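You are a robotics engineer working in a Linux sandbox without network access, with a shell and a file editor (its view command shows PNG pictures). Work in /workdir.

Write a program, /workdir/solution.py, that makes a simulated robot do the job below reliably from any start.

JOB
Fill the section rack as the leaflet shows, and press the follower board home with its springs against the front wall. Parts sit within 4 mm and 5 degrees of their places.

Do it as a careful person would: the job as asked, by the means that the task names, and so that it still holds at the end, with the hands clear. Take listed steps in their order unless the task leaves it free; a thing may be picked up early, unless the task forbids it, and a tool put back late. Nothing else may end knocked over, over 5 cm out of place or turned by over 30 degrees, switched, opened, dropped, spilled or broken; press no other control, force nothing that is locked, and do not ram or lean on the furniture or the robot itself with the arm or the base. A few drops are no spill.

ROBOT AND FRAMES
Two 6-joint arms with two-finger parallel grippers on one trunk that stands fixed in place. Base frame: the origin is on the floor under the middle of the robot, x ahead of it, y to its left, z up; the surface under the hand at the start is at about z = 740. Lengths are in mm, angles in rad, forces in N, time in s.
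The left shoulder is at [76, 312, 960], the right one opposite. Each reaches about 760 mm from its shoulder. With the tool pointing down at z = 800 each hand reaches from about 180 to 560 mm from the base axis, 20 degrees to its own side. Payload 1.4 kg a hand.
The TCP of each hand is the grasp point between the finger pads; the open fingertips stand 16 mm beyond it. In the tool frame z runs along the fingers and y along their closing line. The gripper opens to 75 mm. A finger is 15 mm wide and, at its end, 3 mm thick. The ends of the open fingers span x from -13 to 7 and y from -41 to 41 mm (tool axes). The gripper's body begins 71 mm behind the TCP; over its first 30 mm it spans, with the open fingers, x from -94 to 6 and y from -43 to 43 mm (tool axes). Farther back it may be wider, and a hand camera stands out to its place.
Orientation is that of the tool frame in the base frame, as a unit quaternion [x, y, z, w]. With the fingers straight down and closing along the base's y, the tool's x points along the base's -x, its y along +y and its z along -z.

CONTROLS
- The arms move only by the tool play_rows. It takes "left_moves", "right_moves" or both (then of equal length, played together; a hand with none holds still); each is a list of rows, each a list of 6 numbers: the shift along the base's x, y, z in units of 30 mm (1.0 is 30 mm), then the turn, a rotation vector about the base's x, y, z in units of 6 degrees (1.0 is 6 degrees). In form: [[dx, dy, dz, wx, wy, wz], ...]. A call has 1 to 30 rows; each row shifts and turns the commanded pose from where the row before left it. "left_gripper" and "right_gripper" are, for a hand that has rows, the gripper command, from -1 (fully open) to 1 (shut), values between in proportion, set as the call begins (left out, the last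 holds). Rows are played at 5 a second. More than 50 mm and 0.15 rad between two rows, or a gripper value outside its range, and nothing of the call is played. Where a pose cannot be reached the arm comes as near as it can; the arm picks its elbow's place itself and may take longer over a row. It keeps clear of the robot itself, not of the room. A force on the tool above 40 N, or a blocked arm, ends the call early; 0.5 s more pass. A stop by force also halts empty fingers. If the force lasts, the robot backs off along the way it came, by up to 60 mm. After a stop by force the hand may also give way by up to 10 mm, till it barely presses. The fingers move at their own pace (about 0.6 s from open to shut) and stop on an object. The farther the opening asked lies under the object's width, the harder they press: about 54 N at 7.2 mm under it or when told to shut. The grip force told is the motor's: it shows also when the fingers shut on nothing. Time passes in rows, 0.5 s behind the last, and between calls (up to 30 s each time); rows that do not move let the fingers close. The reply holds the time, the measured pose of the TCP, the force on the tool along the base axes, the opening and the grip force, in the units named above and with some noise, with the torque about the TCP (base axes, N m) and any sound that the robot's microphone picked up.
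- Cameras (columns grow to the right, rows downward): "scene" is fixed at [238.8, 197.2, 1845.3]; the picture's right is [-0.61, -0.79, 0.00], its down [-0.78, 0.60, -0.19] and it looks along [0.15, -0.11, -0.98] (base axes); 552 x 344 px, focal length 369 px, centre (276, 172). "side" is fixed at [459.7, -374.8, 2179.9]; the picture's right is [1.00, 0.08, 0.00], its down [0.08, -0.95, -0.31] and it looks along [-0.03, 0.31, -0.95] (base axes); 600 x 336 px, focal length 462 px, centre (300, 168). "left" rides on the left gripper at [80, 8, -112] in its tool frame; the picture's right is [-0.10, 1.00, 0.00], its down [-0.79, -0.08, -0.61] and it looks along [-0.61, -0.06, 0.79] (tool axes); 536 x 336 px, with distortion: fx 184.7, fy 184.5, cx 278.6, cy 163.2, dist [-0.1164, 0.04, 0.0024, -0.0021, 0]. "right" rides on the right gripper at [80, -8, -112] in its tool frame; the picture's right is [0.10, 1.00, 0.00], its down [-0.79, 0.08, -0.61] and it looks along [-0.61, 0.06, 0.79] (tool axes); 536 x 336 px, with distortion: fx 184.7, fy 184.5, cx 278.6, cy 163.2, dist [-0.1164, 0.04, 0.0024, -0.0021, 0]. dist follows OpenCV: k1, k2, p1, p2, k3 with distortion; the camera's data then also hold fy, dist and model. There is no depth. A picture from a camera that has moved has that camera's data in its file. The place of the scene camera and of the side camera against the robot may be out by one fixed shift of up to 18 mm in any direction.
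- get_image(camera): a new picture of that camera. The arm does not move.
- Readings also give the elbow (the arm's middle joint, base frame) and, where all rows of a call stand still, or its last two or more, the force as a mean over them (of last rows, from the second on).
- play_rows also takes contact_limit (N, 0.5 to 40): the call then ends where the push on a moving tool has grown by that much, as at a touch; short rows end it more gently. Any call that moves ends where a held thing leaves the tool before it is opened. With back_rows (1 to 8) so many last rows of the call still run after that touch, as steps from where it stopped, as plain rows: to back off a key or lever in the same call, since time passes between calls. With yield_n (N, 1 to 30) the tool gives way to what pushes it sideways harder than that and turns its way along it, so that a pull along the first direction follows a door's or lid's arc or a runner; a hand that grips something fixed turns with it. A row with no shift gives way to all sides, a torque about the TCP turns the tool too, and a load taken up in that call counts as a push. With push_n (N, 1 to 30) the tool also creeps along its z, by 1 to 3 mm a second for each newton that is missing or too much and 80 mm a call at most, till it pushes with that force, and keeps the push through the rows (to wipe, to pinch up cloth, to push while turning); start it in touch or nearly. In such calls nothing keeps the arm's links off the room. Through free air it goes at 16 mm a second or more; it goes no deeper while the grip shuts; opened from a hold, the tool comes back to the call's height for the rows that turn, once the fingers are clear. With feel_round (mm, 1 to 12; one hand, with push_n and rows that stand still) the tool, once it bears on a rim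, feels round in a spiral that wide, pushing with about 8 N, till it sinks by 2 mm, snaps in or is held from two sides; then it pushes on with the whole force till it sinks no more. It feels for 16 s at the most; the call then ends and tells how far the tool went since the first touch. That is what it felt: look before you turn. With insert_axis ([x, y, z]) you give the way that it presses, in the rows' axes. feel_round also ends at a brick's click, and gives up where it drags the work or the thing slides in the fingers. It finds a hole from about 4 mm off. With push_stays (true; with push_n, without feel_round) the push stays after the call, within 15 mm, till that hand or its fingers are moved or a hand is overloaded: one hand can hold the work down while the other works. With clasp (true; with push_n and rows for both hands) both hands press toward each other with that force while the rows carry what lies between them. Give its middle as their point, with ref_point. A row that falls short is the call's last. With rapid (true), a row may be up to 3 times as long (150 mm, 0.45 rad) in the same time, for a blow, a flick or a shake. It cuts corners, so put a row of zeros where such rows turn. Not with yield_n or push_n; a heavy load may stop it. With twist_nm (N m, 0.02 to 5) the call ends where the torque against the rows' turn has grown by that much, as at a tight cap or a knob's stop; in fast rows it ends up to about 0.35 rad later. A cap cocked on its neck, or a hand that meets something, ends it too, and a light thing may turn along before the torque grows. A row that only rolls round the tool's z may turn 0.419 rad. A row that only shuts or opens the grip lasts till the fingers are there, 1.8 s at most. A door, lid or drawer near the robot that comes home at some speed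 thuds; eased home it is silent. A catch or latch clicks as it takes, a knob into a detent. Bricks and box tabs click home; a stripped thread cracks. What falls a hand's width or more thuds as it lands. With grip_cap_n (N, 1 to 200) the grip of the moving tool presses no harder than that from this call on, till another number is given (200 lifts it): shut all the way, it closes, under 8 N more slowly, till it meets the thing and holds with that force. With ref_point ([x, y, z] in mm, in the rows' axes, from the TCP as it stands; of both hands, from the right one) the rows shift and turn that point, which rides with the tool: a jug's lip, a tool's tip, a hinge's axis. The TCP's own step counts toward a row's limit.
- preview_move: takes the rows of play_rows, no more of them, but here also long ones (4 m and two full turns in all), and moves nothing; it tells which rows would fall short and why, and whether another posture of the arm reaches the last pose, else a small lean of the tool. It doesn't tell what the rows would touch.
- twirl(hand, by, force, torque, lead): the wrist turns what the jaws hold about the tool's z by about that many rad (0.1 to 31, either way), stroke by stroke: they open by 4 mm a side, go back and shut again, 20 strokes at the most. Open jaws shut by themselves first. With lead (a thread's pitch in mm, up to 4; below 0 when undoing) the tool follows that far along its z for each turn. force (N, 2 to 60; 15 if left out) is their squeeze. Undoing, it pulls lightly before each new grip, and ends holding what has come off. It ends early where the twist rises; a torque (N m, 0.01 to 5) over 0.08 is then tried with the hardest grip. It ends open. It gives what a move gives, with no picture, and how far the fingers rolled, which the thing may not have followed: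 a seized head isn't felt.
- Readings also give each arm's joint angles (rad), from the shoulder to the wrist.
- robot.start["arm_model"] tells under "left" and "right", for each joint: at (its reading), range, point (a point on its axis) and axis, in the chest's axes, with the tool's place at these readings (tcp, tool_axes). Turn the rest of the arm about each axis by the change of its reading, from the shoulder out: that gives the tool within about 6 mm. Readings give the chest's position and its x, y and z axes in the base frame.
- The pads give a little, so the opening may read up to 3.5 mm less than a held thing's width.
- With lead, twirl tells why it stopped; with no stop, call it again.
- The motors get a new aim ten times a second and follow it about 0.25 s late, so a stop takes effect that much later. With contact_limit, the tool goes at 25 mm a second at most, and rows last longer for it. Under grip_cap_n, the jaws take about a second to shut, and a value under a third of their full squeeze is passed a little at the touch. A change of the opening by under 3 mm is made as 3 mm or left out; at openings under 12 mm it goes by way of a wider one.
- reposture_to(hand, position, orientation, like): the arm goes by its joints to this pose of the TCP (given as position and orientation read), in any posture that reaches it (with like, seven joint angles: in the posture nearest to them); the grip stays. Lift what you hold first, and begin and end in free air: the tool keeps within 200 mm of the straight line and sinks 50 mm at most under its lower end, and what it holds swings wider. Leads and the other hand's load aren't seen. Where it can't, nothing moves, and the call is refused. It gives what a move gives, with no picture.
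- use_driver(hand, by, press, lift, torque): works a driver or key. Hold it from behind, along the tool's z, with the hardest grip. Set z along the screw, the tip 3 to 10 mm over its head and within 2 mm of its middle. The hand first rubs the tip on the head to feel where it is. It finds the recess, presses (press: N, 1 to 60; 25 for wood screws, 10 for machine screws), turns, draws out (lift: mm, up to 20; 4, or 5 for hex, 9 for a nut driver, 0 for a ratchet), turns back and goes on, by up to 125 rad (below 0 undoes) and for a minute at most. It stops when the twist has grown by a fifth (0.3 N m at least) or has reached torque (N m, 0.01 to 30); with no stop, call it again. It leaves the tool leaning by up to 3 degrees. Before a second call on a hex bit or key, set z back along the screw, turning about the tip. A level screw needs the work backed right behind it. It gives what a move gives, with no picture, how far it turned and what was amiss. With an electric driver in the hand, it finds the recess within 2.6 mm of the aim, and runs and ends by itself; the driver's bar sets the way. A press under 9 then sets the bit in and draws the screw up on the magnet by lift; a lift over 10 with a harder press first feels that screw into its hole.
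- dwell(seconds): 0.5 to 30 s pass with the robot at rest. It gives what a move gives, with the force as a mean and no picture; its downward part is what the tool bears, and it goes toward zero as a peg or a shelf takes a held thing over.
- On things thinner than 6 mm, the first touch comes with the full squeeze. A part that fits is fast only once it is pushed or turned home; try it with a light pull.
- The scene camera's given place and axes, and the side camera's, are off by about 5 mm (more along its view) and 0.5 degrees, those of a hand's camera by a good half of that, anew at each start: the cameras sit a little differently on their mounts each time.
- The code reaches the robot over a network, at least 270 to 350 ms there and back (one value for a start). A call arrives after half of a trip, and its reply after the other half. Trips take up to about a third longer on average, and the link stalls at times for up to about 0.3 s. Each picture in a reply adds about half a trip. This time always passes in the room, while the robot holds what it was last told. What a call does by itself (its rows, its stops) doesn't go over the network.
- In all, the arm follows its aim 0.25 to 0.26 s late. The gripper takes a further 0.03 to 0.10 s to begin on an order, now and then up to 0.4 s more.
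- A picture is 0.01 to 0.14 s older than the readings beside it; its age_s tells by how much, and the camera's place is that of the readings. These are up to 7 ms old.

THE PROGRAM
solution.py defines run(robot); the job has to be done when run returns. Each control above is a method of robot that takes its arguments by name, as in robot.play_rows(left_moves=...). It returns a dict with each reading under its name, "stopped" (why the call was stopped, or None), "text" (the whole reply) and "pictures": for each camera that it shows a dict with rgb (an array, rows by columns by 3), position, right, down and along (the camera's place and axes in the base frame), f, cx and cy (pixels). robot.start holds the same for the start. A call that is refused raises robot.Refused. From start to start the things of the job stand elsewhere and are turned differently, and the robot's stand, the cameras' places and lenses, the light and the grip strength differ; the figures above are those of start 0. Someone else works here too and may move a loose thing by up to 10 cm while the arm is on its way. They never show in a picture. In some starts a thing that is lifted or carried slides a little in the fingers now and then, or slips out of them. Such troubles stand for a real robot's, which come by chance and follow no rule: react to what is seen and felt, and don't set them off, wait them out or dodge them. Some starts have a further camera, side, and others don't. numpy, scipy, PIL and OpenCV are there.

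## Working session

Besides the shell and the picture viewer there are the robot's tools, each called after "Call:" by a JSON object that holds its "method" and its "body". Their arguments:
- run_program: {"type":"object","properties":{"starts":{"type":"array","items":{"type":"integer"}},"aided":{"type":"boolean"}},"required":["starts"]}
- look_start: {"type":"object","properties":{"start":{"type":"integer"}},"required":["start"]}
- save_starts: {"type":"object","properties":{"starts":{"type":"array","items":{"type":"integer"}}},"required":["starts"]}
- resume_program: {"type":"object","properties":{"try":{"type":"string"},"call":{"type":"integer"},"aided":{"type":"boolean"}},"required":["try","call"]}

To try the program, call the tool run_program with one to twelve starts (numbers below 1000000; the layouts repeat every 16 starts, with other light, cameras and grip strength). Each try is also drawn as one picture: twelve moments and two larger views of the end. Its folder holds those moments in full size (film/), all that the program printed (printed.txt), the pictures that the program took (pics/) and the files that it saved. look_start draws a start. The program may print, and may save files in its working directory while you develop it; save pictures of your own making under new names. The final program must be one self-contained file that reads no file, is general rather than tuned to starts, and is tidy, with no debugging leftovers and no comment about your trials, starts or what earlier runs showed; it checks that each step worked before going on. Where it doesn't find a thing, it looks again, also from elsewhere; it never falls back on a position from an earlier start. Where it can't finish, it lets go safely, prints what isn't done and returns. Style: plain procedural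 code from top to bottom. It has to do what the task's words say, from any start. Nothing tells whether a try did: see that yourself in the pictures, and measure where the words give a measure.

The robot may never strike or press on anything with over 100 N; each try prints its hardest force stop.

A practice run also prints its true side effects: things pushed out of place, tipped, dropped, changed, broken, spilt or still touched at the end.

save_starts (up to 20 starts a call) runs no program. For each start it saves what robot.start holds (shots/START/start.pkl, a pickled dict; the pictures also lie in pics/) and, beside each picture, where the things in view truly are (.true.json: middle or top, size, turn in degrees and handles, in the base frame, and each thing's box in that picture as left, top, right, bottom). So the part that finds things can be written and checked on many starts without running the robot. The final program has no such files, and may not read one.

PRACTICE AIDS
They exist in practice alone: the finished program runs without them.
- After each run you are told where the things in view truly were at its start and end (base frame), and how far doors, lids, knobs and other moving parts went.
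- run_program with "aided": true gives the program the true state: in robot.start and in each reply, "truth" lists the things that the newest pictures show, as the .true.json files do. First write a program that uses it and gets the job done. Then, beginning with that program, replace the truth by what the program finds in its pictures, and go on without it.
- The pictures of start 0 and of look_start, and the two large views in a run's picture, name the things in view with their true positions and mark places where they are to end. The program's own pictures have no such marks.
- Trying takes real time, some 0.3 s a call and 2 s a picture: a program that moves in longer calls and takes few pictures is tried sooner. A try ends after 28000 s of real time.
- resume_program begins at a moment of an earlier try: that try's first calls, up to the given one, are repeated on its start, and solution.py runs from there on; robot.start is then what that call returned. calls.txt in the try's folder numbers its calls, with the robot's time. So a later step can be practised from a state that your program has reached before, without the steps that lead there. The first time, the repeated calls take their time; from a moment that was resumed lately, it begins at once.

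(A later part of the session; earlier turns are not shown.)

```bash
cd /workdir && cat src/40_motion.py src/50_paths.py src/60_plan.py
```

```text
# ---------------------------------------------------------------- moving
# A joint moves only once its command leads it by a friction band. Each move adds that lead, and
# learns from where the joint came to rest.

BAND = np.radians([0.45, 0.75, 0.55, 0.8, 0.7, 0.8])
BAND_PER_LOAD = np.radians([0.8, 0.6, 0.0])
SCATTER = np.radians([0.07, 0.14, 0.17, 0.17, 0.1, 0.1])
JOINT_SETS = [[j for j in range(6) if bits >> j & 1] for bits in range(1, 64)]
TIP_MARKS = np.array([(40, 0, 10), (-40, 0, 10), (0, 0, -30)], float)


def read(W, reply):
    """Take in a reply. The coarse joint readings are sharpened by the fine reading of the tool's place."""
    W['reading'] = reply
    for hand in HANDS:
        q = np.delete(reply[hand + '_joint angles'], 2)
        places = forward(hand, q + np.eye(7, 6, -1) * 1e-4)[:, :3, 3]
        J = (places[1:] - places[0]).T / 1e-4
        W['joints'][hand] = q + J.T @ np.linalg.solve(J @ J.T + 1e4 * np.eye(3), reply[hand + '_position'] - places[0])
        W['opening'][hand] = reply[hand + '_gripper_width']


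def new_world(robot):
    W = {'robot': robot, 'joints': {}, 'opening': {}, 'things': [], 'random': np.random.default_rng(0),
         'cal': {hand: np.zeros(len(ARM_SPREAD)) for hand in HANDS}, 'cov': np.diag(np.tile(ARM_SPREAD, 2) ** 2),
         'lead': {hand: np.zeros((2, 6)) for hand in HANDS}}
    for cal in W['cal'].values():
        cal[SAG], cal[BASE] = np.radians([0.4, -0.1, 0.6]), spread_of(0, 0, 0, 0, -0.5, 0)
    read(W, robot.start)
    W['trimmed_at'] = dict(W['joints'])
    W['command'] = {hand: forward(hand, W['joints'][hand]) for hand in HANDS}
    W['mount'] = {hand: inverse(W['command'][hand]) @ camera_of(robot.start['pictures'][hand]) for hand in HANDS}
    return W


def lead_for(W, hand, q, way):
    """What to add to the command of joints that go up (1), down (-1) or are to rest (0)."""
    band = BAND.copy()
    band[1:4] += BAND_PER_LOAD * np.abs(loads(q))
    down, up = W['lead'][hand]
    return way * band + np.where(way > 0, up, np.where(way < 0, down, (up + down) / 2))


def play(W, hand, commands):
    """Send joint commands as rows."""
    rows, last = [], W['command'][hand]
    for M in forward(hand, np.clip(commands, Q_LOW + 0.004, Q_HIGH - 0.004)):
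        for step in between(last, M, 29.0 if np.linalg.norm(M[:3, 3] - last[:3, 3]) < 49 else 25.0):
            # the robot takes rows to 0.1 mm and 0.0001 rad
            moved = np.round(step[:3, 3] - last[:3, 3], 1)
            turned = np.round(untwist(step @ inverse(last))[3:], 4)
            rows.append(np.r_[moved / 30, np.degrees(turned) / 6].tolist())
            last = pose(twist(np.r_[0, 0, 0, turned])[:3, :3] @ last[:3, :3], last[:3, 3] + moved)
    for first in range(0, len(rows), 30):
        reply = W['robot'].play_rows(**{hand + '_moves': rows[first:first + 30]})
        read(W, reply)
        W['command'][hand] = forward(hand, W['joints'][hand])
        need(not reply['stopped'] and 'out of reach' not in reply['text'], f"the {hand} arm stopped short: {reply['stopped']}")
    W['command'][hand] = last


def anchor(W, hand):
    """Rows count from the last commanded pose, which a stop leaves unsure. This sets it anew."""
    M = forward(hand, W['joints'][hand])
    read(W, W['robot'].reposture_to(hand=hand, position=M[:3, 3].tolist(), like=list(W['reading'][hand + '_joint angles']),
                                    orientation=Rotation.from_matrix(M[:3, :3]).as_quat().tolist()))
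    W['command'][hand] = M


def follow(W, hand, path, learn=False):
    """Lead the joints along a path of motor angles, one row each."""
    held, way, commands = W['joints'][hand], np.zeros(6), []
    for q in path:
        moving = np.abs(q - held) > 0.0006
        way, held = np.where(moving, np.sign(q - held), way), np.where(moving, q, held)
        commands.append(q + lead_for(W, hand, q, way))
    goal = path[-1]
    play(W, hand, np.array(commands + [commands[-1]] * 3 + [goal + lead_for(W, hand, goal, np.zeros(6))]))
    if learn:
        missed = np.clip(goal - W['joints'][hand], -0.01, 0.01) * [way < 0, way > 0]
        W['lead'][hand] = np.clip(W['lead'][hand] + 0.6 * missed, -0.02, 0.02)


def go_through(W, hand, tools, step=15.0, learn=False):
    """Take the tool in straight lines through poses."""
    tools = [tool_of(W, hand)] + tools
    path = joints_for(hand, W['cal'][hand], np.concatenate([between(A, B, step) for A, B in zip(tools, tools[1:])]))
    need(slack(path).min() > -0.02, f'a pose is out of the {hand} arm\'s reach')
    follow(W, hand, path, learn)


def misses(M, goal, marks):
    """The ways (mm) that marks on the tool have to go from M to the goal; height counts half."""
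    return (apply(goal, marks) - apply(M, marks)) * [1, 1, 0.5]


def error_to(W, hand, goal, marks=TIP_MARKS):
    return np.linalg.norm(misses(tool_of(W, hand), goal, marks), axis=1).max()


def nudge(W, hand, goal, marks):
    """Motor angles that bring the marks near the goal by moving few joints."""
    q, here = W['joints'][hand], tool_of(W, hand)
    miss = misses(here, goal, marks).ravel()
    J = misses(here, true_tool(hand, W['cal'][hand], q + np.eye(6) * 1e-4), marks).reshape(6, -1).T / 1e-4
    nudges = [(np.inf, q)]
    for joints in JOINT_SETS:
        dq = np.zeros(6)
        dq[joints] = np.linalg.solve(J[:, joints].T @ J[:, joints] + 400 * np.eye(len(joints)), J[:, joints].T @ miss)
        if slack(q + dq) > 0:
            nudges.append((((miss - J @ dq) ** 2).sum() + 0.3 * ((J * SCATTER)[:, joints] ** 2).sum(), q + dq))
    return min(nudges, key=lambda result: result[0])[1]


def settle(W, hand, goal, within, marks=TIP_MARKS):
    """Bring marks on the tool to where they are at the goal. Where it sticks, it hops."""
    for attempt in range(12):
        error = error_to(W, hand, goal, marks)
        if error < within:
            return
        if error > 3.5 and attempt % 4 == 3:
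            go_through(W, hand, [shift(z=9) @ tool_of(W, hand), shift(z=9) @ goal, shift(z=3) @ goal], 5)
        elif error > 6:
            go_through(W, hand, [goal], learn=True)
        else:
            follow(W, hand, [nudge(W, hand, goal, marks)], learn=True)
    need(error_to(W, hand, goal, marks) < 5, f'the {hand} hand does not come to its goal')


def set_grip(W, hand, opening):
    read(W, W['robot'].play_rows(**{hand + '_moves': [[0] * 6] * 5, hand + '_gripper': max(-1.0, 1 - opening / 37.5)}))


def snap(W, hand):
    return make_view(W, hand, W['robot'].get_image(camera=hand)['pictures'][hand])


# ---------------------------------------------------------------- ways through the air

CEILING = TABLE + RACK_HEIGHT
MARGIN = np.radians(2.5)


def carried_points(W, hand):
    thing = held_by(W, hand)
    load = [apply(thing['pose'], thing_points(thing['kind']))] if thing else []
    return np.concatenate([hand_points(W['opening'][hand])] + load)


def joint_steps(a, b, step=0.07):
    n = int(np.abs((b - a) * [1, 1, 0.8, 0.6, 0.6, 0.5]).max() / step) + 1
    return a + (b - a) * np.arange(1, n + 1)[:, None] / n


def raised(W, hand, q, points, height):
    """The same arm with its shoulder raised until all points are above a height."""
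    q = q.copy()
    for _ in range(8):
        short = height - apply(true_tool(hand, W['cal'][hand], q), points)[..., 2].min(-1)
        q[..., 1] -= np.maximum(short, 0) / 500
    return q


def way_up(W, hand, start, height):
    """Motor angles that lift the hand's or its load's lowest point straight up, leaning outward where the wrist needs it."""
    points, M = carried_points(W, hand), start
    low = apply(M, points)
    low = low[low[:, 2] < low[:, 2].min() + 8].mean(0)
    out = np.r_[low[:2] - shoulder(hand)[:2], 0]
    axis = np.cross(out / np.linalg.norm(out), [0, 0, 1])
    path, lean = [joints_for(hand, W['cal'][hand], start)], 0.0
    while apply(M, points)[:, 2].min() < height:
        for lean in np.arange(lean, 40):
            M = shift(*low + [0, 0, 12 * len(path)]) @ turn(*axis * lean) @ shift(*-low) @ start
            q = joints_for(hand, W['cal'][hand], M)
            if slack(q) > min(MARGIN, slack(path[0])):
                break
        else:
            break
        path.append(q)
    return path


def is_in_reach(W, hand, M):
    q = joints_for(hand, W['cal'][hand], M)
    return slack(q) > 0 and body_room(hand, q) > -5


def ceiling_for(W, hand, M):
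    """How high things reach on a hand's way to M. The other hand's load counts where the way begins or ends at it."""
    load = held_by(W, other(hand))
    if load and gap(np.array([tool_of(W, hand), M])[:, :3, 3], load['kind'], pose_of(W, load)) < 60:
        return max(CEILING, pose_of(W, load)[2, 3] + HEIGHT[load['kind']])
    return CEILING


def travel(W, hand, M, floor=TABLE):
    """Take the hand, with what it holds, over everything on the table and down to M, but not below a floor."""
    need(is_in_reach(W, hand, M), f'a pose is out of the {hand} arm\'s reach')
    points, ceiling = carried_points(W, hand), ceiling_for(W, hand, M)
    goal = raised(W, hand, joints_for(hand, W['cal'][hand], M), points, floor)
    path = way_up(W, hand, tool_of(W, hand), ceiling + 12)[1:]
    start = path[-1] if path else W['joints'][hand]
    over = raised(W, hand, np.r_[[start], joint_steps(start, goal)], points, ceiling + 32)
    path += list(joint_steps(start, over[0], 0.04)) + list(over) + [over[-1]] + list(joint_steps(over[-1], goal, 0.025))
    follow(W, hand, np.array(path))


def aim(W, hand, eye, target):
    """The tool's pose that has its camera at the eye and the target in the free part of the picture."""
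    d = np.subtract(target, eye)
    M = turn(z=np.degrees(np.arctan2(d[1], d[0]))) @ turn(y=20 - np.degrees(np.arctan2(np.hypot(d[0], d[1]), -d[2]))) @ DOWN
    return shift(*(eye - apply(M, [W['mount'][hand][:3, 3]])[0])) @ M


def park(W, hand):
    s = SIDE[hand]
    travel(W, hand, aim(W, hand, (220, 380 * s, 1100), (420, 400 * s, 800)), CEILING + 32)


def watch(W, hand, busy):
    """Take the idle hand to where its camera shows the rack from the side, clear of the other hand's poses."""
    middle = apply(rack_of(W)['pose'], [(0, 0, 130)])[0]
    room = cKDTree(apply(np.array(busy), carried_points(W, other(hand))).reshape(-1, 3))
    for aside in (220, 260, 300, 350, 400, 460) * (hand in free_hands(W)):
        goal = aim(W, hand, (max(middle[0] - 200, 190), middle[1] + aside * SIDE[hand], 1060), middle)
        if is_in_reach(W, hand, goal) and room.query(apply(goal, hand_points(75)))[0].min() > 90:
            if error_to(W, hand, goal) > 20:
                travel(W, hand, goal)
                set_grip(W, hand, 75)
            return
    park(W, hand)


# ---------------------------------------------------------------- places and grasps

SEAT = {'section': RACK_FLOOR, 'separator': 16.0, 'follower': RACK_FLOOR}
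SEPARATOR_TOP = SEAT['separator'] + HEIGHT['separator']
ROWS = (SLOTS[0] + 25.7, SLOTS[1] + 25.7, SLOTS[2] + 25.7, SLOTS[2] - 25.4)
COLUMNS = (-54.3, 54.3)
# The leaflet's order; the places of one step may be filled in any order.
STEPS = ([('separator', [shift(0, y, SEAT['separator'])]) for y in SLOTS]
         + [('section', [shift(x, y, SEAT['section']) for x in COLUMNS]) for y in ROWS]
         + [('follower', [shift(0, -97.5, SEAT['follower'])])])
TIP = {'section': 5.0, 'separator': 4.0, 'follower': 2.5}


def pinch(x, y, z, heading, lean, tilt=0, depth=0):
    """The tool in a thing's frame, with its fingertips so deep past a point. It leans about its closing line."""
    return shift(x, y, z) @ turn(z=heading) @ turn(x=tilt) @ turn(y=lean) @ DOWN @ shift(z=depth - 16)


def grasp_set(width, grasps):
    poses, costs = zip(*grasps)
    return {'width': width, 'poses': np.array(poses), 'costs': np.array(costs, float)}


def top_grasps(kind, width, depth, aside, tilts, span):
    """Grasps across a part's top edge that keep the fingers within a span of its middle."""
    grasps = []
    for heading, lean, tilt, along in product((0, 180), range(-35, 36, 5), tilts, (0, -0.5, 0.5, -1, 1)):
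        M = pinch(along * aside, 0, HEIGHT[kind] - 1.5, heading, lean, tilt, depth + width / 2 * abs(np.sin(np.radians(tilt))))
        points = apply(M, hand_points(width))
        if np.abs(points[points[:, 2] < HEIGHT[kind], 0]).max() < span:
            grasps.append((M, (lean / 25) ** 2 + (tilt / 9) ** 2 + 0.7 * along ** 2))
    return grasp_set(width, grasps)


def wall_grasps():
    """Grasps on a side wall of a section, slanting down into either face, with the inner finger clear of rails and comb."""
    grasps, lying = [], shift(z=TABLE)
    for x, s, lean in product((-52.5, 52.5), (1, -1), range(36, 73, 6)):
        M = pinch(x, -13, 52, 90 * s, -lean * s)
        if clearance(apply(lying @ LIES['lying section'][0] @ M, hand_points(21)), [('lying section', lying)]) > 3:
            grasps += [(turn(z=face) @ M, 3 + ((lean - 50) / 20) ** 2) for face in (0, 180)]
    return grasp_set(3.0, grasps)


# The two frames of a fallen section in which either rail is its top.
LIES = {'lying section': [turn(z=angle) @ shift(0, -54, 24) @ turn(x=-90) for angle in (0, 180)],
        'tipped section': [turn(z=angle) @ shift(-54, 0, 54) @ turn(y=90) for angle in (0, 180)]}
TOPS = {'section': top_grasps('section', 2 * NOTCH, 17, 15, (0, -5, 5, -10, 10, -18, 18), 36),
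        'separator': top_grasps('separator', 2.0, 20, 50, (0,), 110),
        'follower': top_grasps('follower', 10.0, 12, 25, (0,), 55)}
# In the rack there is room for the fingertips only.
NIPS = dict(TOPS, section=top_grasps('section', 2 * NOTCH, 8, 15, (0, -5, 5, -10, 10), 36))
WALLS = wall_grasps()
SHOULDERS = grasp_set(48.0, [(turn(z=end) @ pinch(52.5, 0, 95, 90 - 90 * s, lean * s, 0, 12), 2 + ((lean - 45) / 20) ** 2)
                             for end, s, lean in product((0, 180), (1, -1), range(25, 66, 10))])
ENDS = grasp_set(10.0, [(turn(z=end) @ pinch(x, 0, HEIGHT['follower'] - 1.5, 90 - 90 * s, lean * s, 0, 15), (x / 50) ** 2)
                        for end, s, x, lean in product((0, 180), (1, -1), (90, 96), (45, 55))])
RIMS = grasp_set(11.5, [(turn(z=side) @ pinch(0, -out, RACK_HEIGHT, heading, lean, 0, 18), (lean / 20) ** 2)
                        for (side, out), heading, lean in product(((0, 119.5), (90, 115), (180, 119.5), (270, 115)), (0, 180), (0, -15, 15))])


def posed(kind, place, x, y, height, tip_x=0.0, tip_y=0.0):
    """A pose beside a place in the rack, tipped about the rack's axes, with its lowest corner at a height."""
    M = turn(x=tip_x) @ turn(y=tip_y)
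    low = apply(M, foot_points(kind))[:, 2].min()
    return shift(place[0, 3] + x, place[1, 3] + y, height - low) @ M @ pose(place[:3, :3])


def neighbours(W, place):
    return [t for t in placed(W) if t['place'][1, 3] == place[1, 3] and t['place'][0, 3] != place[0, 3]]


def low_end(W, hand, place):
    """The sign of the rack's x at the end that goes in first: the one at a neighbour, or at a side wall, or the nearer one."""
    x = -place[0, 3] if neighbours(W, place) else place[0, 3]
    return np.sign(x or apply(inverse(rack_of(W)['pose']), [shoulder(hand)])[0, 0])


def arrival(W, hand, kind, place):
    return posed(kind, place, 0, 0, RACK_HEIGHT + 20, 0, TIP[kind] * low_end(W, hand, place))


def open_places(W, places):
    return [M for M in places if not any(np.allclose(M[:3, 3], t['place'][:3, 3]) for t in placed(W))]


# ---------------------------------------------------------------- choosing what to do
# A way is a thing, a hand, a grasp and a goal, with a cost that grows as the arm loses its sureness.

def strain(W, hand, tools, bent):
    """The cost of being near a joint's end or the body, or of an elbow bent by less than so many degrees, at the worst pose."""
    q = joints_for(hand, W['cal'][hand], np.array(tools))
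    spare, elbow, room = np.degrees(slack(q).min(0)), np.degrees(q[..., 2].min(0)), body_room(hand, q).min(0)
    cost = 0.6 * np.maximum(0, 9 - spare) + (np.maximum(0, bent - elbow) / 8) ** 2 + 0.2 * np.maximum(0, 20 - room)
    return np.where((spare > 2.5) & (room > 2), cost, np.inf)


def picking(W, hand, tools):
    return strain(W, hand, [tools, tools @ shift(z=-40), shift(z=25) @ tools], 48)


def placing(W, rack, hand, kind, place, grasps):
    poses = [place, arrival(W, hand, kind, place), posed(kind, place, 0, 0, SEPARATOR_TOP)]
    poses += [posed(kind, place, 0, 0, SEPARATOR_TOP, 8)] * (kind == 'section')
    return strain(W, hand, [rack @ M @ grasps for M in poses], 62)


def spins(kind, places):
    return [place @ turn(z=angle) for place in places for angle in ((0,) if kind == 'follower' else (0, 180))]


def solids_but(W, thing):
    return [(t['kind'], t['pose']) for t in W['things'] if t is not thing and not t['hand']]


def best_of(costs, count):
    return [k for k in np.argsort(costs)[:count] if np.isfinite(costs[k])]


def has_room(W, way, M):
    """Whether the open hand can come down to its grasp on the thing at M, and leave it again."""
    at = M @ way['grasp']
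    tools = np.array([at, at @ shift(z=-20), at @ shift(z=-40), shift(z=30) @ at @ shift(z=-40)])
    return clearance(apply(tools, hand_points(way['width'] + way['spare'])), solids_but(W, way['thing'])).min() > way['spare'] / 3 - 4


def ways_with(thing, hand, grasps, costs, count, spare=18, **more):
    """The cheapest ways to take a thing with one of a set of grasps, with the fingers opened so much wider than it."""
    return [dict(more, cost=costs[k], thing=thing, hand=hand, grasp=grasps['poses'][k], width=grasps['width'], spare=spare)
            for k in best_of(costs, count)]


def cheapest(ways):
    return sorted(ways, key=lambda way: way['cost'])


def picks(W, thing):
    """Ways to take a loose part that have room."""
    kind, ways = thing['kind'], []
    sets = [TOPS[kind]] * int(thing['pose'][2, 2] > 0.9)
    if kind == 'section':
        sets.append(SHOULDERS if abs(thing['pose'][2, 0]) > 0.7 else WALLS)
    for hand, grasps in product(free_hands(W), sets):
        costs = grasps['costs'] + picking(W, hand, thing['pose'] @ grasps['poses'])
        roomy = ways_with(thing, hand, grasps, costs, 24) + ways_with(thing, hand, grasps, costs + 3, 24, 10)
        ways += list(islice((way for way in roomy if has_room(W, way, thing['pose'])), 8))
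    return ways


def release_height(W, thing, place, grasp, opening):
    """The lowest height in the rack at which the fingers have room to let go of a part, or None."""
    heights = np.arange(place[2, 3], 36)
    tools = np.array([rack_of(W)['pose'] @ posed(thing['kind'], place, 0, 0, height) @ grasp for height in heights])
    fits = clearance(apply(tools, hand_points(opening)), solids_but(W, thing)) > 1
    return heights[fits.argmax()] if fits.any() else None


def ways_in(W, rack, things, places, count):
    """The cheapest ways to bring one of the things to one of the places."""
    kind, ways = things[0]['kind'], []
    grasps = TOPS[kind]
    for hand in HANDS:
        taking = [grasps['costs'] + picking(W, hand, thing['pose'] @ grasps['poses']) for thing in things]
        for place in spins(kind, places):
            put = placing(W, rack, hand, kind, place, grasps['poses'])
            for thing, pick in zip(things, taking):
                ways += ways_with(thing, hand, grasps, pick + put, count, goal=place)
    return cheapest(ways)


def best_way_in(W, things, places):
    for way in ways_in(W, rack_of(W)['pose'], things, places, 12):
        if (has_room(W, way, way['thing']['pose'])
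                and release_height(W, way['thing'], way['goal'], way['grasp'], way['width'] + 4) is not None):
            return way
    return None


def best_place(W, thing, places):
    """The (cost, place) that suits the hold on a thing best."""
    rack, kind, hold = rack_of(W)['pose'], thing['kind'], inverse(thing['pose'])
    return min(((placing(W, rack, thing['hand'], kind, M, hold), M) for M in spins(kind, places)), key=lambda pair: pair[0])


def easiest_hold(W, rack, kind, places, hands=HANDS):
    """The (cost, hand, grasp) that suits one of the places best, wherever the part may come from."""
    grasps = TOPS[kind]
    holds = [(grasps['costs'] + placing(W, rack, hand, kind, place, grasps['poses']), hand) for hand in hands for place in places]
    costs, hand = min(holds, key=lambda hold: hold[0].min())
    return costs.min(), hand, grasps['poses'][costs.argmin()]


def free_spots(W, thing, keep_out):
    """Poses on the known part of the table where a thing stands well clear of everything else."""
    low, high = W['table']
    spots = np.array([shift(*p) for p in grid(low[0], high[0], low[1], high[1], TABLE, TABLE)])
    spots = (spots[:, None] @ about(2, np.radians(yaw_of(thing['pose']) + np.arange(0, 360, 15)))).reshape(-1, 4, 4)
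    feet = apply(spots, foot_points(thing['kind']))
    borne = apply(spots, foot_points(thing['kind']) * [0.6, 1, 1])[..., :2]
    free = ((borne > low) & (borne < high)).all((1, 2))
    for kind, M in solids_but(W, thing) + W['stands'] + keep_out:
        free[free] = gap(feet[free], kind, M) > 18
    return spots[free]


def best_move(W, things, keep_out, next_hold=None):
    """The cheapest way to stand one of the things on a free spot, from which a hand can take it with a next grasp."""
    ways = []
    for thing in things:
        spots = free_spots(W, thing, keep_out)
        toll = np.linalg.norm(spots[:, :3, 3] - thing['pose'][:3, 3], axis=1) / 150
        toll += (3 - (spots * thing['pose'])[:, :3, :3].sum((1, 2))) / 2
        if next_hold:
            toll = toll + 2 * picking(W, next_hold[0], spots @ next_hold[1])
        spots, toll = spots[best_of(toll, 1500)], toll[best_of(toll, 1500)]
        for way in picks(W, thing):
            costs = way['cost'] + toll + picking(W, way['hand'], spots @ way['grasp'])
            ways += [dict(way, cost=costs[n], goal=spots[n]) for n in best_of(costs, 40)]
    return next((way for way in cheapest(ways) if has_room(W, dict(way, spare=18), way['goal'])), None)


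def best_righting(W):
    """The cheapest way to stand a fallen section up on a free spot."""
    ways = []
    for thing, lie in [(thing, lie) for kind in LIES for thing in loose(W, kind) for lie in LIES[kind]]:
        trial = fork(W)
        section = trial['things'][W['things'].index(thing)]
        section.update(kind='section', pose=thing['pose'] @ lie)
        way = best_move(trial, [section], [])
        ways += [dict(way, thing=thing, lie=lie)] if way else []
    return min(ways, key=lambda way: way['cost'], default=None)


def best_takeover(W, thing, giver, hold, places):
    """The cheapest way for the other hand to take a board, at a spot in the air, that the giver has in a hold."""
    hand, kind, grasps, ways = other(giver), thing['kind'], TOPS[thing['kind']], []
    spots = np.array([shift(*p) for p in grid(240, 440, -160, 160, CEILING + 15, CEILING + 15)])
    spots = (spots[:, None] @ about(2, np.radians(range(0, 360, 15)))).reshape(-1, 4, 4)
    giving, points = picking(W, giver, spots @ hold), hand_points(grasps['width'] + 18)
    room = cKDTree(apply(hold, points)).query(apply(grasps['poses'], points))[0].min(1)
    for place in spins(kind, places):
        costs = grasps['costs'] + placing(W, rack_of(W)['pose'], hand, kind, place, grasps['poses'])
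        for way in ways_with(thing, hand, grasps, np.where(room > 35, costs + 100 / (room + 1), np.inf), 6):
            toll = giving + picking(W, hand, spots @ way['grasp'])
            ways += [dict(way, cost=way['cost'] + toll[n], goal=spots[n]) for n in best_of(toll, 1)]
    return min(ways, key=lambda way: way['cost'], default=None)


def best_offer(W, thing, places):
    """The cheapest way to take the follower by an end, so that the other hand can take it over."""
    ways = []
    for hand in HANDS:
        for way in ways_with(thing, hand, ENDS, ENDS['costs'] + picking(W, hand, thing['pose'] @ ENDS['poses']), 24):
            taking = has_room(W, way, thing['pose']) and best_takeover(W, thing, hand, way['grasp'], places)
            ways += [dict(way, cost=way['cost'] + taking['cost'], goal=taking['goal'])] if taking else []
    return min(ways, key=lambda way: way['cost'], default=None)


def best_regrasp(W, thing):
    """The cheapest way to take a part that is in the rack by its top again."""
    grasps, ways = NIPS[thing['kind']], []
    for hand in HANDS:
        costs = grasps['costs'] + sum(picking(W, hand, M @ grasps['poses']) for M in (thing['pose'], rack_of(W)['pose'] @ thing['place']))
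        ways += ways_with(thing, hand, grasps, costs, 20, 10) + ways_with(thing, hand, grasps, costs + 10, 20, 6)
    return next((way for way in cheapest(ways) if has_room(W, way, thing['pose'])), None)


def in_the_way(W, goal):
    """The ground that the rack sweeps on its way to a goal, and the loose things that it would hit or shut in."""
    swept, trial, blockers = [('rack', M) for M in between(rack_of(W)['pose'], goal, 20)], fork(W), []
    rack_of(trial)['pose'] = goal
    for thing, copy in zip(loose(W), loose(trial)):
        gaps = [gap(apply(thing['pose'], foot_points(thing['kind'])), *solid) for solid in swept]
        if min(gaps) < 7 or (gaps[-1] < 40 and not any(way['cost'] < 8 for way in picks(trial, copy)) and picks(W, thing)):
            blockers.append(thing)
    return swept, blockers


def rack_cost(W, rack):
    """What it costs to fill the open places with the rack at a pose."""
    costs = []
    for kind, places in STEPS:
        things = loose(W, kind)
        for place in open_places(W, places) if things else []:
            left, right = (min(easiest_hold(W, rack, kind, [place], [hand])[0], 20) for hand in HANDS)
            if kind == 'section':
                costs.append(0.9 * min(left, right) + 0.1 * max(left, right))
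            else:
                ways = ways_in(W, rack, things, [place], 1)
                costs.append(ways[0]['cost'] if ways else min(left, right) + (5 if kind == 'follower' else 30))
    return max(costs, default=0) + 0.1 * sum(costs)


def best_rack_move(W):
    """The way to drag the rack that pays best, or None if it may stay. Sections may be in that way."""
    rack, grasps = rack_of(W), RIMS
    best, least = None, rack_cost(W, rack['pose']) - 1
    for dx, dy in product(range(0, -161, -20), range(-60, 61, 20)):
        goal = shift(dx, dy) @ rack['pose']
        cost = np.hypot(dx, dy) / 35
        if cost < least and apply(goal, foot_points('rack'))[:, 0].min() > max(W['table'][0][0] - 30, 215):
            cost += rack_cost(W, goal)
            blockers = in_the_way(W, goal)[1] if cost < least else []
            cost += sum(1.5 if t['kind'] == 'section' else np.inf for t in blockers)
            if cost < least:
                best, least = goal, cost
    ways = []
    for hand in free_hands(W) if best is not None else []:
        costs = grasps['costs'] + sum(picking(W, hand, M @ grasps['poses']) for M in (rack['pose'], best))
        # a pull from the front keeps the rack straight
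        costs += (rack['pose'] @ grasps['poses'])[:, 0, 3] / 50
        ways += ways_with(rack, hand, grasps, costs, 10, goal=best)
    return next((way for way in cheapest(ways) if has_room(W, way, rack['pose'])), None)
```

```bash
cd /workdir && cat src/65_handle.py src/70_insert.py
```

```text
# ---------------------------------------------------------------- looking and holding

PINCH = shift(z=8)
# How a thing may have slid and swung between the fingers, the small slides first.
SLIDES = np.array([PINCH @ shift(x, 0, z) @ turn(y=angle) @ inverse(PINCH)
                   for x, z, angle in product(sorted(range(-36, 37, 3), key=abs), range(-9, 19, 3), np.arange(-27, 28, 1.5))])


def refit(W, views, wanted, wide=False, slide=np.eye(4)):
    """The merit and the estimate that views give if the wanted things have moved a little, or widely, or slid."""
    trial = fork(W)
    rack, things = rack_of(trial), []
    moved_to(trial, rack, rack['pose'], (4 if wide else 1) * spread_of(1, 1, 0, 0, 0, 0.3))
    for thing, copy in zip(W['things'], trial['things']):
        if thing in wanted and thing['hand']:
            # boards stay square to the pads
            give = {'section': 1, 'follower': 0.5, 'separator': 0.1}[thing['kind']]
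            copy['pose'] = slide @ copy['pose']
            unsettle(trial, [copy], PINCH, (3 if wide else 1) * spread_of(1, 0.2 * give, 1, 0.7 * give, 1, 0.4 * give))
        elif thing in wanted and copy is not rack and (thing['kind'] == 'section' or thing not in placed(W)):
            unsettle(trial, [copy], copy['pose'], (4 if wide else 1) * spread_of(2.5, 2.5, 0, 0, 0, 1.5))
        # separators in their stand are too easily taken for one another
        if thing in wanted or thing['kind'] != 'separator' or thing not in loose(W):
            things.append(copy)
    return update(trial, views, things, 14 if wide else len(views)), trial


def estimate(W, views, wanted, thorough):
    """Of the small, the wide and the sliding moves of the wanted things, take that which fits the views best."""
    score, first = refit(W, views, wanted)
    results = [(score + 10, first)]
    copies = [(thing, copy) for thing, copy in zip(W['things'], first['things']) if thing in wanted]
    for thing, copy in copies:
        if thing['hand'] and (len(views) > 1 or thing['kind'] == 'section'):
            slides = SLIDES if thorough or not is_seen(copy, 0.6) else SLIDES[:len(SLIDES) // 5]
            for slide in slides[likeliest(first, views, thing['kind'], tool_of(first, thing['hand']) @ slides @ thing['pose'])]:
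                if apart(thing['kind'], slide @ thing['pose'], copy['pose']) > 2.5:
                    results.append(refit(W, views, wanted, slide=slide))
    if not all(is_seen(copy, 0.62) for _, copy in copies):
        results.append(refit(W, views, wanted, wide=True))
    adopt(W, max(results, key=lambda result: result[0])[1])


def look(W, hands, *wanted, thorough=False):
    """Take pictures into the estimate; they must show the wanted things."""
    estimate(W, [snap(W, hand) for hand in hands], wanted, thorough)
    for thing in wanted:
        need(is_seen(thing, 0.58 if thing['kind'] == 'rack' else 0.47), f"the {thing['kind']} is not where it should be")


def is_gripping(W, hand, width):
    return max(0.45, width - 6) < W['opening'][hand] < width + 2.5


def grab(W, way):
    """Find the thing from close by and shut the fingers on it."""
    hand, thing, grasp = way['hand'], way['thing'], way['grasp']
    travel(W, hand, pose_of(W, thing) @ grasp @ shift(z=-40), CEILING - 30 * (grasp[2, 2] > -0.7))
    set_grip(W, hand, way['width'] + way['spare'])
    look(W, HANDS if thing['hand'] else [hand], thing)
    settle(W, hand, pose_of(W, thing) @ grasp @ shift(z=-25), 3)
    settle(W, hand, pose_of(W, thing) @ grasp, 1.3)
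    set_grip(W, hand, 0)
    need(is_gripping(W, hand, way['width']), f"the fingers have missed the {thing['kind']}")


def note_grip(W, way):
    """The fingers centre a thing and turn it square to them, but a section can rock on its thin rail."""
    hand, thing, rail = way['hand'], way['thing'], way['width'] > 30
    off = untwist(inverse(tool_of(W, hand)) @ pose_of(W, thing) @ way['grasp'] @ PINCH) - untwist(PINCH)
    thing.update(hand=hand, width=way['width'])
    put_at(W, thing, PINCH @ twist(off * [1, 0, 1, rail, 1, 0]) @ inverse(way['grasp'] @ PINCH),
           spread_of(1.5, 0.5, 1.5, 2 if rail else 0.25, 1.5, 0.3), PINCH)


def lift(W, way):
    """Lift the grabbed thing a little and see how it lies in the hand."""
    hand, thing = way['hand'], way['thing']
    thing['home'] = way['goal'] if 'lie' in way else thing['pose']
    note_grip(W, way)
    go_through(W, hand, [shift(z=25) @ tool_of(W, hand)])
    need(is_gripping(W, hand, way['width']), f"the {thing['kind']} has slipped out")
    look(W, [hand], thing)


def let_go(W, hand, opening, M, spread):
    """Open the fingers and note that the held thing stands at about M."""
    thing = held_by(W, hand)
    follow(W, hand, [W['joints'][hand]])
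    set_grip(W, hand, opening)
    thing['hand'] = None
    put_at(W, thing, M, spread)


def back_off(W, hand):
    go_through(W, hand, [tool_of(W, hand) @ shift(z=-40)])


def marks_of(thing):
    """Marks on the tool by which a held thing is steered: the ends of its foot and a point above."""
    x = HALF[thing['kind']][0]
    return apply(thing['pose'], [(x, 0, 0), (-x, 0, 0), (0, 0, 40)])


def way_down(W, thing, spot):
    return way_up(W, thing['hand'], shift(z=12) @ spot @ inverse(thing['pose']), CEILING + 12)[::-1]


def set_down(W, thing, spot):
    """Stand the held thing on a spot of the table."""
    hand = thing['hand']
    travel(W, hand, true_tool(hand, W['cal'][hand], way_down(W, thing, spot)[0]))
    look(W, HANDS, thing, thorough=True)
    follow(W, hand, way_down(W, thing, spot), learn=True)
    look(W, HANDS, thing)
    settle(W, hand, shift(z=8) @ spot @ inverse(thing['pose']), 1.5, marks_of(thing))
    follow(W, hand, [nodded(W, hand, W['joints'][hand], mm) for mm in (3, 6, 9, 12, 14)])
    let_go(W, hand, thing['width'] + 16, upright(pose_of(W, thing), spot[2, 3]), standing(thing['kind'], 2, 1))
    back_off(W, hand)
    look(W, [hand], thing)


def make_room(W, way, goal):
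    """Take the idle hand out of the way that the other will go, to a thing and on to its goal."""
    at, to = way['thing']['pose'] @ way['grasp'], goal @ way['grasp']
    ends = [tool_of(W, way['hand']), shift(z=40) @ at, at, shift(z=140) @ at, shift(z=40) @ to, to]
    watch(W, other(way['hand']), ends[:1] + [M for A, B in zip(ends, ends[1:]) for M in between(A, B, 40)])


def drag(W, way):
    """Slide the rack over the table to its goal."""
    hand, rack = way['hand'], way['thing']
    make_room(W, way, way['goal'])
    grab(W, way)
    hold = inverse(rack['pose']) @ tool_of(W, hand)
    go_through(W, hand, [shift(z=2) @ M @ hold for M in (rack['pose'], way['goal'])] + [way['goal'] @ hold], 6)
    follow(W, hand, [W['joints'][hand]])
    set_grip(W, hand, way['width'] + 18)
    moved_to(W, rack, upright(tool_of(W, hand) @ inverse(hold), TABLE), standing('rack', 3, 2))
    back_off(W, hand)
    look(W, [hand], rack)


def move(W, way):
    """Stand a part on another spot of the table; a fallen section is turned upright on the way."""
    thing, lie = way['thing'], way.get('lie', np.eye(4))
    as_found = dict(way, grasp=lie @ way['grasp'])
    make_room(W, as_found, shift(z=140) @ way['goal'] @ inverse(lie))
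    grab(W, as_found)
    thing.update(kind=thing['kind'].split()[-1], pose=thing['pose'] @ lie)
    lift(W, way)
    set_down(W, thing, way['goal'])


def hand_over(W, way):
    """Hold a board up in the air and let the other hand take it."""
    taker, thing = way['hand'], way['thing']
    giver = other(taker)
    park(W, taker)
    travel(W, giver, way['goal'] @ inverse(thing['pose']))
    need(is_gripping(W, giver, way['width']), f"the {thing['kind']} has slipped out")
    look(W, [giver], thing, thorough=True)
    grab(W, way)
    note_grip(W, way)
    set_grip(W, giver, way['width'] + 18)
    back_off(W, giver)
    park(W, giver)
    need(is_gripping(W, taker, way['width']), f"the {thing['kind']} has slipped out")
    look(W, [taker], thing)


def nodded(W, hand, q, mm):
    """Motor angles with the shoulder alone lowered so that the tool sinks by so much."""
    reach = np.linalg.norm((forward(hand, q)[:3, 3] - shoulder(hand))[:2]) - 20
    return q + [0, mm / reach, 0, 0, 0, 0]


# ---------------------------------------------------------------- putting parts into the rack

def tool_for(W, thing, M):
    """The tool's pose that has its held thing at M in the rack's frame."""
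    return rack_of(W)['pose'] @ M @ inverse(thing['pose'])


def in_rack(W, thing):
    return inverse(rack_of(W)['pose']) @ pose_of(W, thing)


def foot_heights(W, thing):
    return apply(in_rack(W, thing), foot_points(thing['kind']))[:, 2]


def lead(W, thing, *poses, step=2.5):
    """Lead a held thing through poses in the rack's frame."""
    go_through(W, thing['hand'], [tool_for(W, thing, M) for M in poses], step)


def line_up(W, thing, M, above, within):
    """Look and correct until the shoulder alone can bring the held thing down to M."""
    hand = thing['hand']
    for _ in range(3):
        q = joints_for(hand, W['cal'][hand], tool_for(W, thing, M))
        goal = true_tool(hand, W['cal'][hand], nodded(W, hand, q, -above))
        need(slack(q) > 0, f"the {thing['kind']} cannot be brought to its place as it is held")
        error = error_to(W, hand, goal, marks_of(thing))
        settle(W, hand, goal, within, marks_of(thing))
        if error < 5:
            break
        look(W, HANDS, rack_of(W), thing)


def dip(W, thing, height):
    """Sink the held thing's lowest corner to a height in the rack. One joint alone keeps its line best."""
    hand, way = thing['hand'], foot_heights(W, thing).min() - height
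    follow(W, hand, [nodded(W, hand, W['joints'][hand], way * k / 4) for k in range(1, 5)])


def seen_heights(W, thing):
    look(W, HANDS, rack_of(W), thing)
    return foot_heights(W, thing)


def enter_separator(W, thing, place, stray):
    """One corner goes into its slot first, then the other. Returns whether both are in."""
    s, rim = low_end(W, thing['hand'], place), RACK_HEIGHT
    line_up(W, thing, posed('separator', place, -0.9 * s, stray, rim - 0.5, 0, 4 * s), 4.5, 0.8)
    dip(W, thing, rim - 10)
    if seen_heights(W, thing).min() > rim - 2.5:
        return False
    line_up(W, thing, posed('separator', place, 0.1 * s, stray, rim - 10.4, 0, 2.5 * s), 4.5, 0.8)
    dip(W, thing, rim - 20)
    if seen_heights(W, thing).max() < rim - 2.5:
        return True
    # the second corner bears on the rim, and is rubbed about until it drops
    M, pivot = shift(3 * s, 0, -6) @ in_rack(W, thing), shift(113 * s, place[1, 3])
    lead(W, thing, *[pivot @ turn(z=angle) @ inverse(pivot) @ M for angle in (0, 1.2, -1.2, 0)], step=1.5)
    return seen_heights(W, thing).max() < rim - 2.5


def enter_rim(W, thing, place, y):
    """One end goes in first and feels for the side wall, or pushes a neighbour to it; then the other end follows.

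    Returns whether both are in."""
    kind, s, rim = thing['kind'], low_end(W, thing['hand'], place), RACK_HEIGHT
    clear = max([3] + [4 - s * offset_of(W, t)[0] for t in neighbours(W, place)])
    line_up(W, thing, posed(kind, place, -clear * s, y, rim, 0, TIP[kind] * s), 5, 1.3)
    dip(W, thing, rim - 7)
    lead(W, thing, posed(kind, place, 2.5 * s, y, rim - 7.5, 0, TIP[kind] * s), posed(kind, place, 2 * s, y, rim - 10))
    return seen_heights(W, thing).max() < rim - 4


def enter_section(W, thing, place, stray):
    """Below the rim, the front edge drops behind its separator and pushes it on. Returns whether it is in its cell."""
    top, front = SEPARATOR_TOP, place[1, 3] < SLOTS[2]
    if not enter_rim(W, thing, place, (-5 if front else -1.5) + stray):
        return False
    if front:
        steps = [(-5, top - 8), (1.5, top - 16)]
    else:
        steps = [(4.5 + stray, top + 2, 8), (4 + stray, top - 7, 8), (-4.5, top - 8, 8), (-4, top - 13, 3), (-1.5, top - 18)]
    lead(W, thing, *[posed('section', place, 0, *step) for step in steps])
    return seen_heights(W, thing).max() < top - 5


def enter_follower(W, thing, place, stray):
    return enter_rim(W, thing, place, stray - 3)


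PLAY = {'separator': spread_of(0.5, 0.4, 4, 0.2, 0.7, 0.1), 'section': spread_of(1.5, 1, 4, 0.7, 0.5, 0.5),
        'follower': spread_of(0.8, 1, 4, 0.7, 0.7, 0.3)}
ENTER = {'separator': enter_separator, 'section': enter_section, 'follower': enter_follower}


def release(W, thing):
    """Lower a part that is in its cell as far as the fingers have room, and let it go."""
    hand, kind, place = thing['hand'], thing['kind'], thing['place']
    heights = {opening: release_height(W, thing, place, inverse(thing['pose']), opening) or 36
               for opening in thing['width'] + np.array([4, 7, 10])}
    opening = min(heights, key=lambda opening: heights[opening] - 0.6 * opening)
    height, first = heights[opening], min(92, foot_heights(W, thing).min() - 5)
    lead(W, thing, posed(kind, place, 0, 0, first), posed(kind, place, 0, 0, height + 8), step=8)
    lead(W, thing, posed(kind, place, 0, 0, height - 4 * (height == place[2, 3])))
    let_go(W, hand, opening, rack_of(W)['pose'] @ place, PLAY[kind])
    # rising in the plane of the fingers, they don't hook the part
    M = tool_of(W, hand)
    go_through(W, hand, [shift(*way * ([0, 0, 1] - M[2, 1] * M[:3, 1])) @ M for way in (15, 45)], 4)


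def insert(W, thing, place):
    """Bring the held part into its cell of the rack and let it go."""
    hand, kind = thing['hand'], thing['kind']
    above = tool_for(W, thing, arrival(W, hand, kind, place))
    travel(W, hand, above)
    watch(W, other(hand), list(between(above, tool_for(W, thing, place), 40)) + [above])
    look(W, HANDS, rack_of(W), thing, thorough=True)
    for stray in (0, 0, -0.7, 0.7, -1.2, 1.2):
        if ENTER[kind](W, thing, place, stray):
            thing['place'] = place
            release(W, thing)
            return
        lead(W, thing, shift(z=RACK_HEIGHT + 6 - foot_heights(W, thing).min()) @ in_rack(W, thing), step=5)
    raise Trouble(f'the {kind} does not go in')


def offset_of(W, thing):
    """The way from a part's place to its middle, along the rack's axes."""
    middle = [(0, 0, HEIGHT[thing['kind']] / 2)]
    return (apply(in_rack(W, thing), middle) - apply(thing['place'], middle))[0]


def is_seated(W, thing):
    """Whether a part is near enough to its place where it is free. Along its row it is put right by its neighbour."""
    x, y, z = offset_of(W, thing)
    return max(-y, z - 0.5) < 3.3 and max(y, -z) < 5 and abs(x) < 12


def press(W, thing, beyond):
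    """Press on the middle of a board's top edge with the shut fingers, aiming so far beyond its seat."""
    rack, top = rack_of(W)['pose'], HEIGHT[thing['kind']]
    pushes = np.array([pinch(0, 0, top, heading, lean) @ shift(x=-2) for heading in (0, 180) for lean in range(-25, 26, 5)])
    down = shift(z=thing['place'][2, 3] - in_rack(W, thing)[2, 3] - beyond)
    costs = {hand: 10 * (1 + pushes[:, 2, 2]) + picking(W, hand, thing['pose'] @ pushes) for hand in HANDS}
    hand = min(HANDS, key=lambda hand: costs[hand].min() + np.linalg.norm(tool_of(W, hand)[:3, 3] - rack[:3, 3]) / 50)
    at = thing['pose'] @ pushes[costs[hand].argmin()]
    watch(W, other(hand), [tool_of(W, hand), shift(z=40) @ at, at])
    travel(W, hand, shift(z=25) @ at)
    set_grip(W, hand, 0)
    look(W, HANDS, rack_of(W), thing)
    at = thing['pose'] @ pushes[costs[hand].argmin()]
    settle(W, hand, shift(z=6) @ at, 1.2)
    go_through(W, hand, [at, down @ at], 3)
    go_through(W, hand, [shift(z=45) @ at], 6)
    unsettle(W, [thing], thing['pose'], spread_of(1, 1, 6, 0.5, 1, 0.3))


def newest_row(W):
    """The parts of the last step that has been begun; the follower counts with the row that it presses on."""
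    rows = [[t for t in placed(W) if t['place'][1, 3] == places[0][1, 3]] for _, places in STEPS]
    return rows[-2] + rows[-1] if rows[-1] else [row for row in rows if row][-1]


def seat_parts(W):
    """See that the newest parts stand at their places, and put them right where they don't. The follower is pressed home."""
    parts = newest_row(W)
    for attempt in range(4):
        look(W, HANDS, rack_of(W), *parts)
        part = next((t for t in parts if not is_seated(W, t) or (t['kind'] == 'follower' and not attempt)), None)
        if part is None:
            return
        need(attempt < 3, f"a {part['kind']} does not sit at its place")
        if part['kind'] == 'follower':
            press(W, part, (10, 25, 45)[attempt])
        else:
            way = best_regrasp(W, part)
            need(way, f"a {part['kind']} is off its place and cannot be taken again")
            make_room(W, way, part['pose'])
            grab(W, way)
            lift(W, way)
            release(W, part)
```

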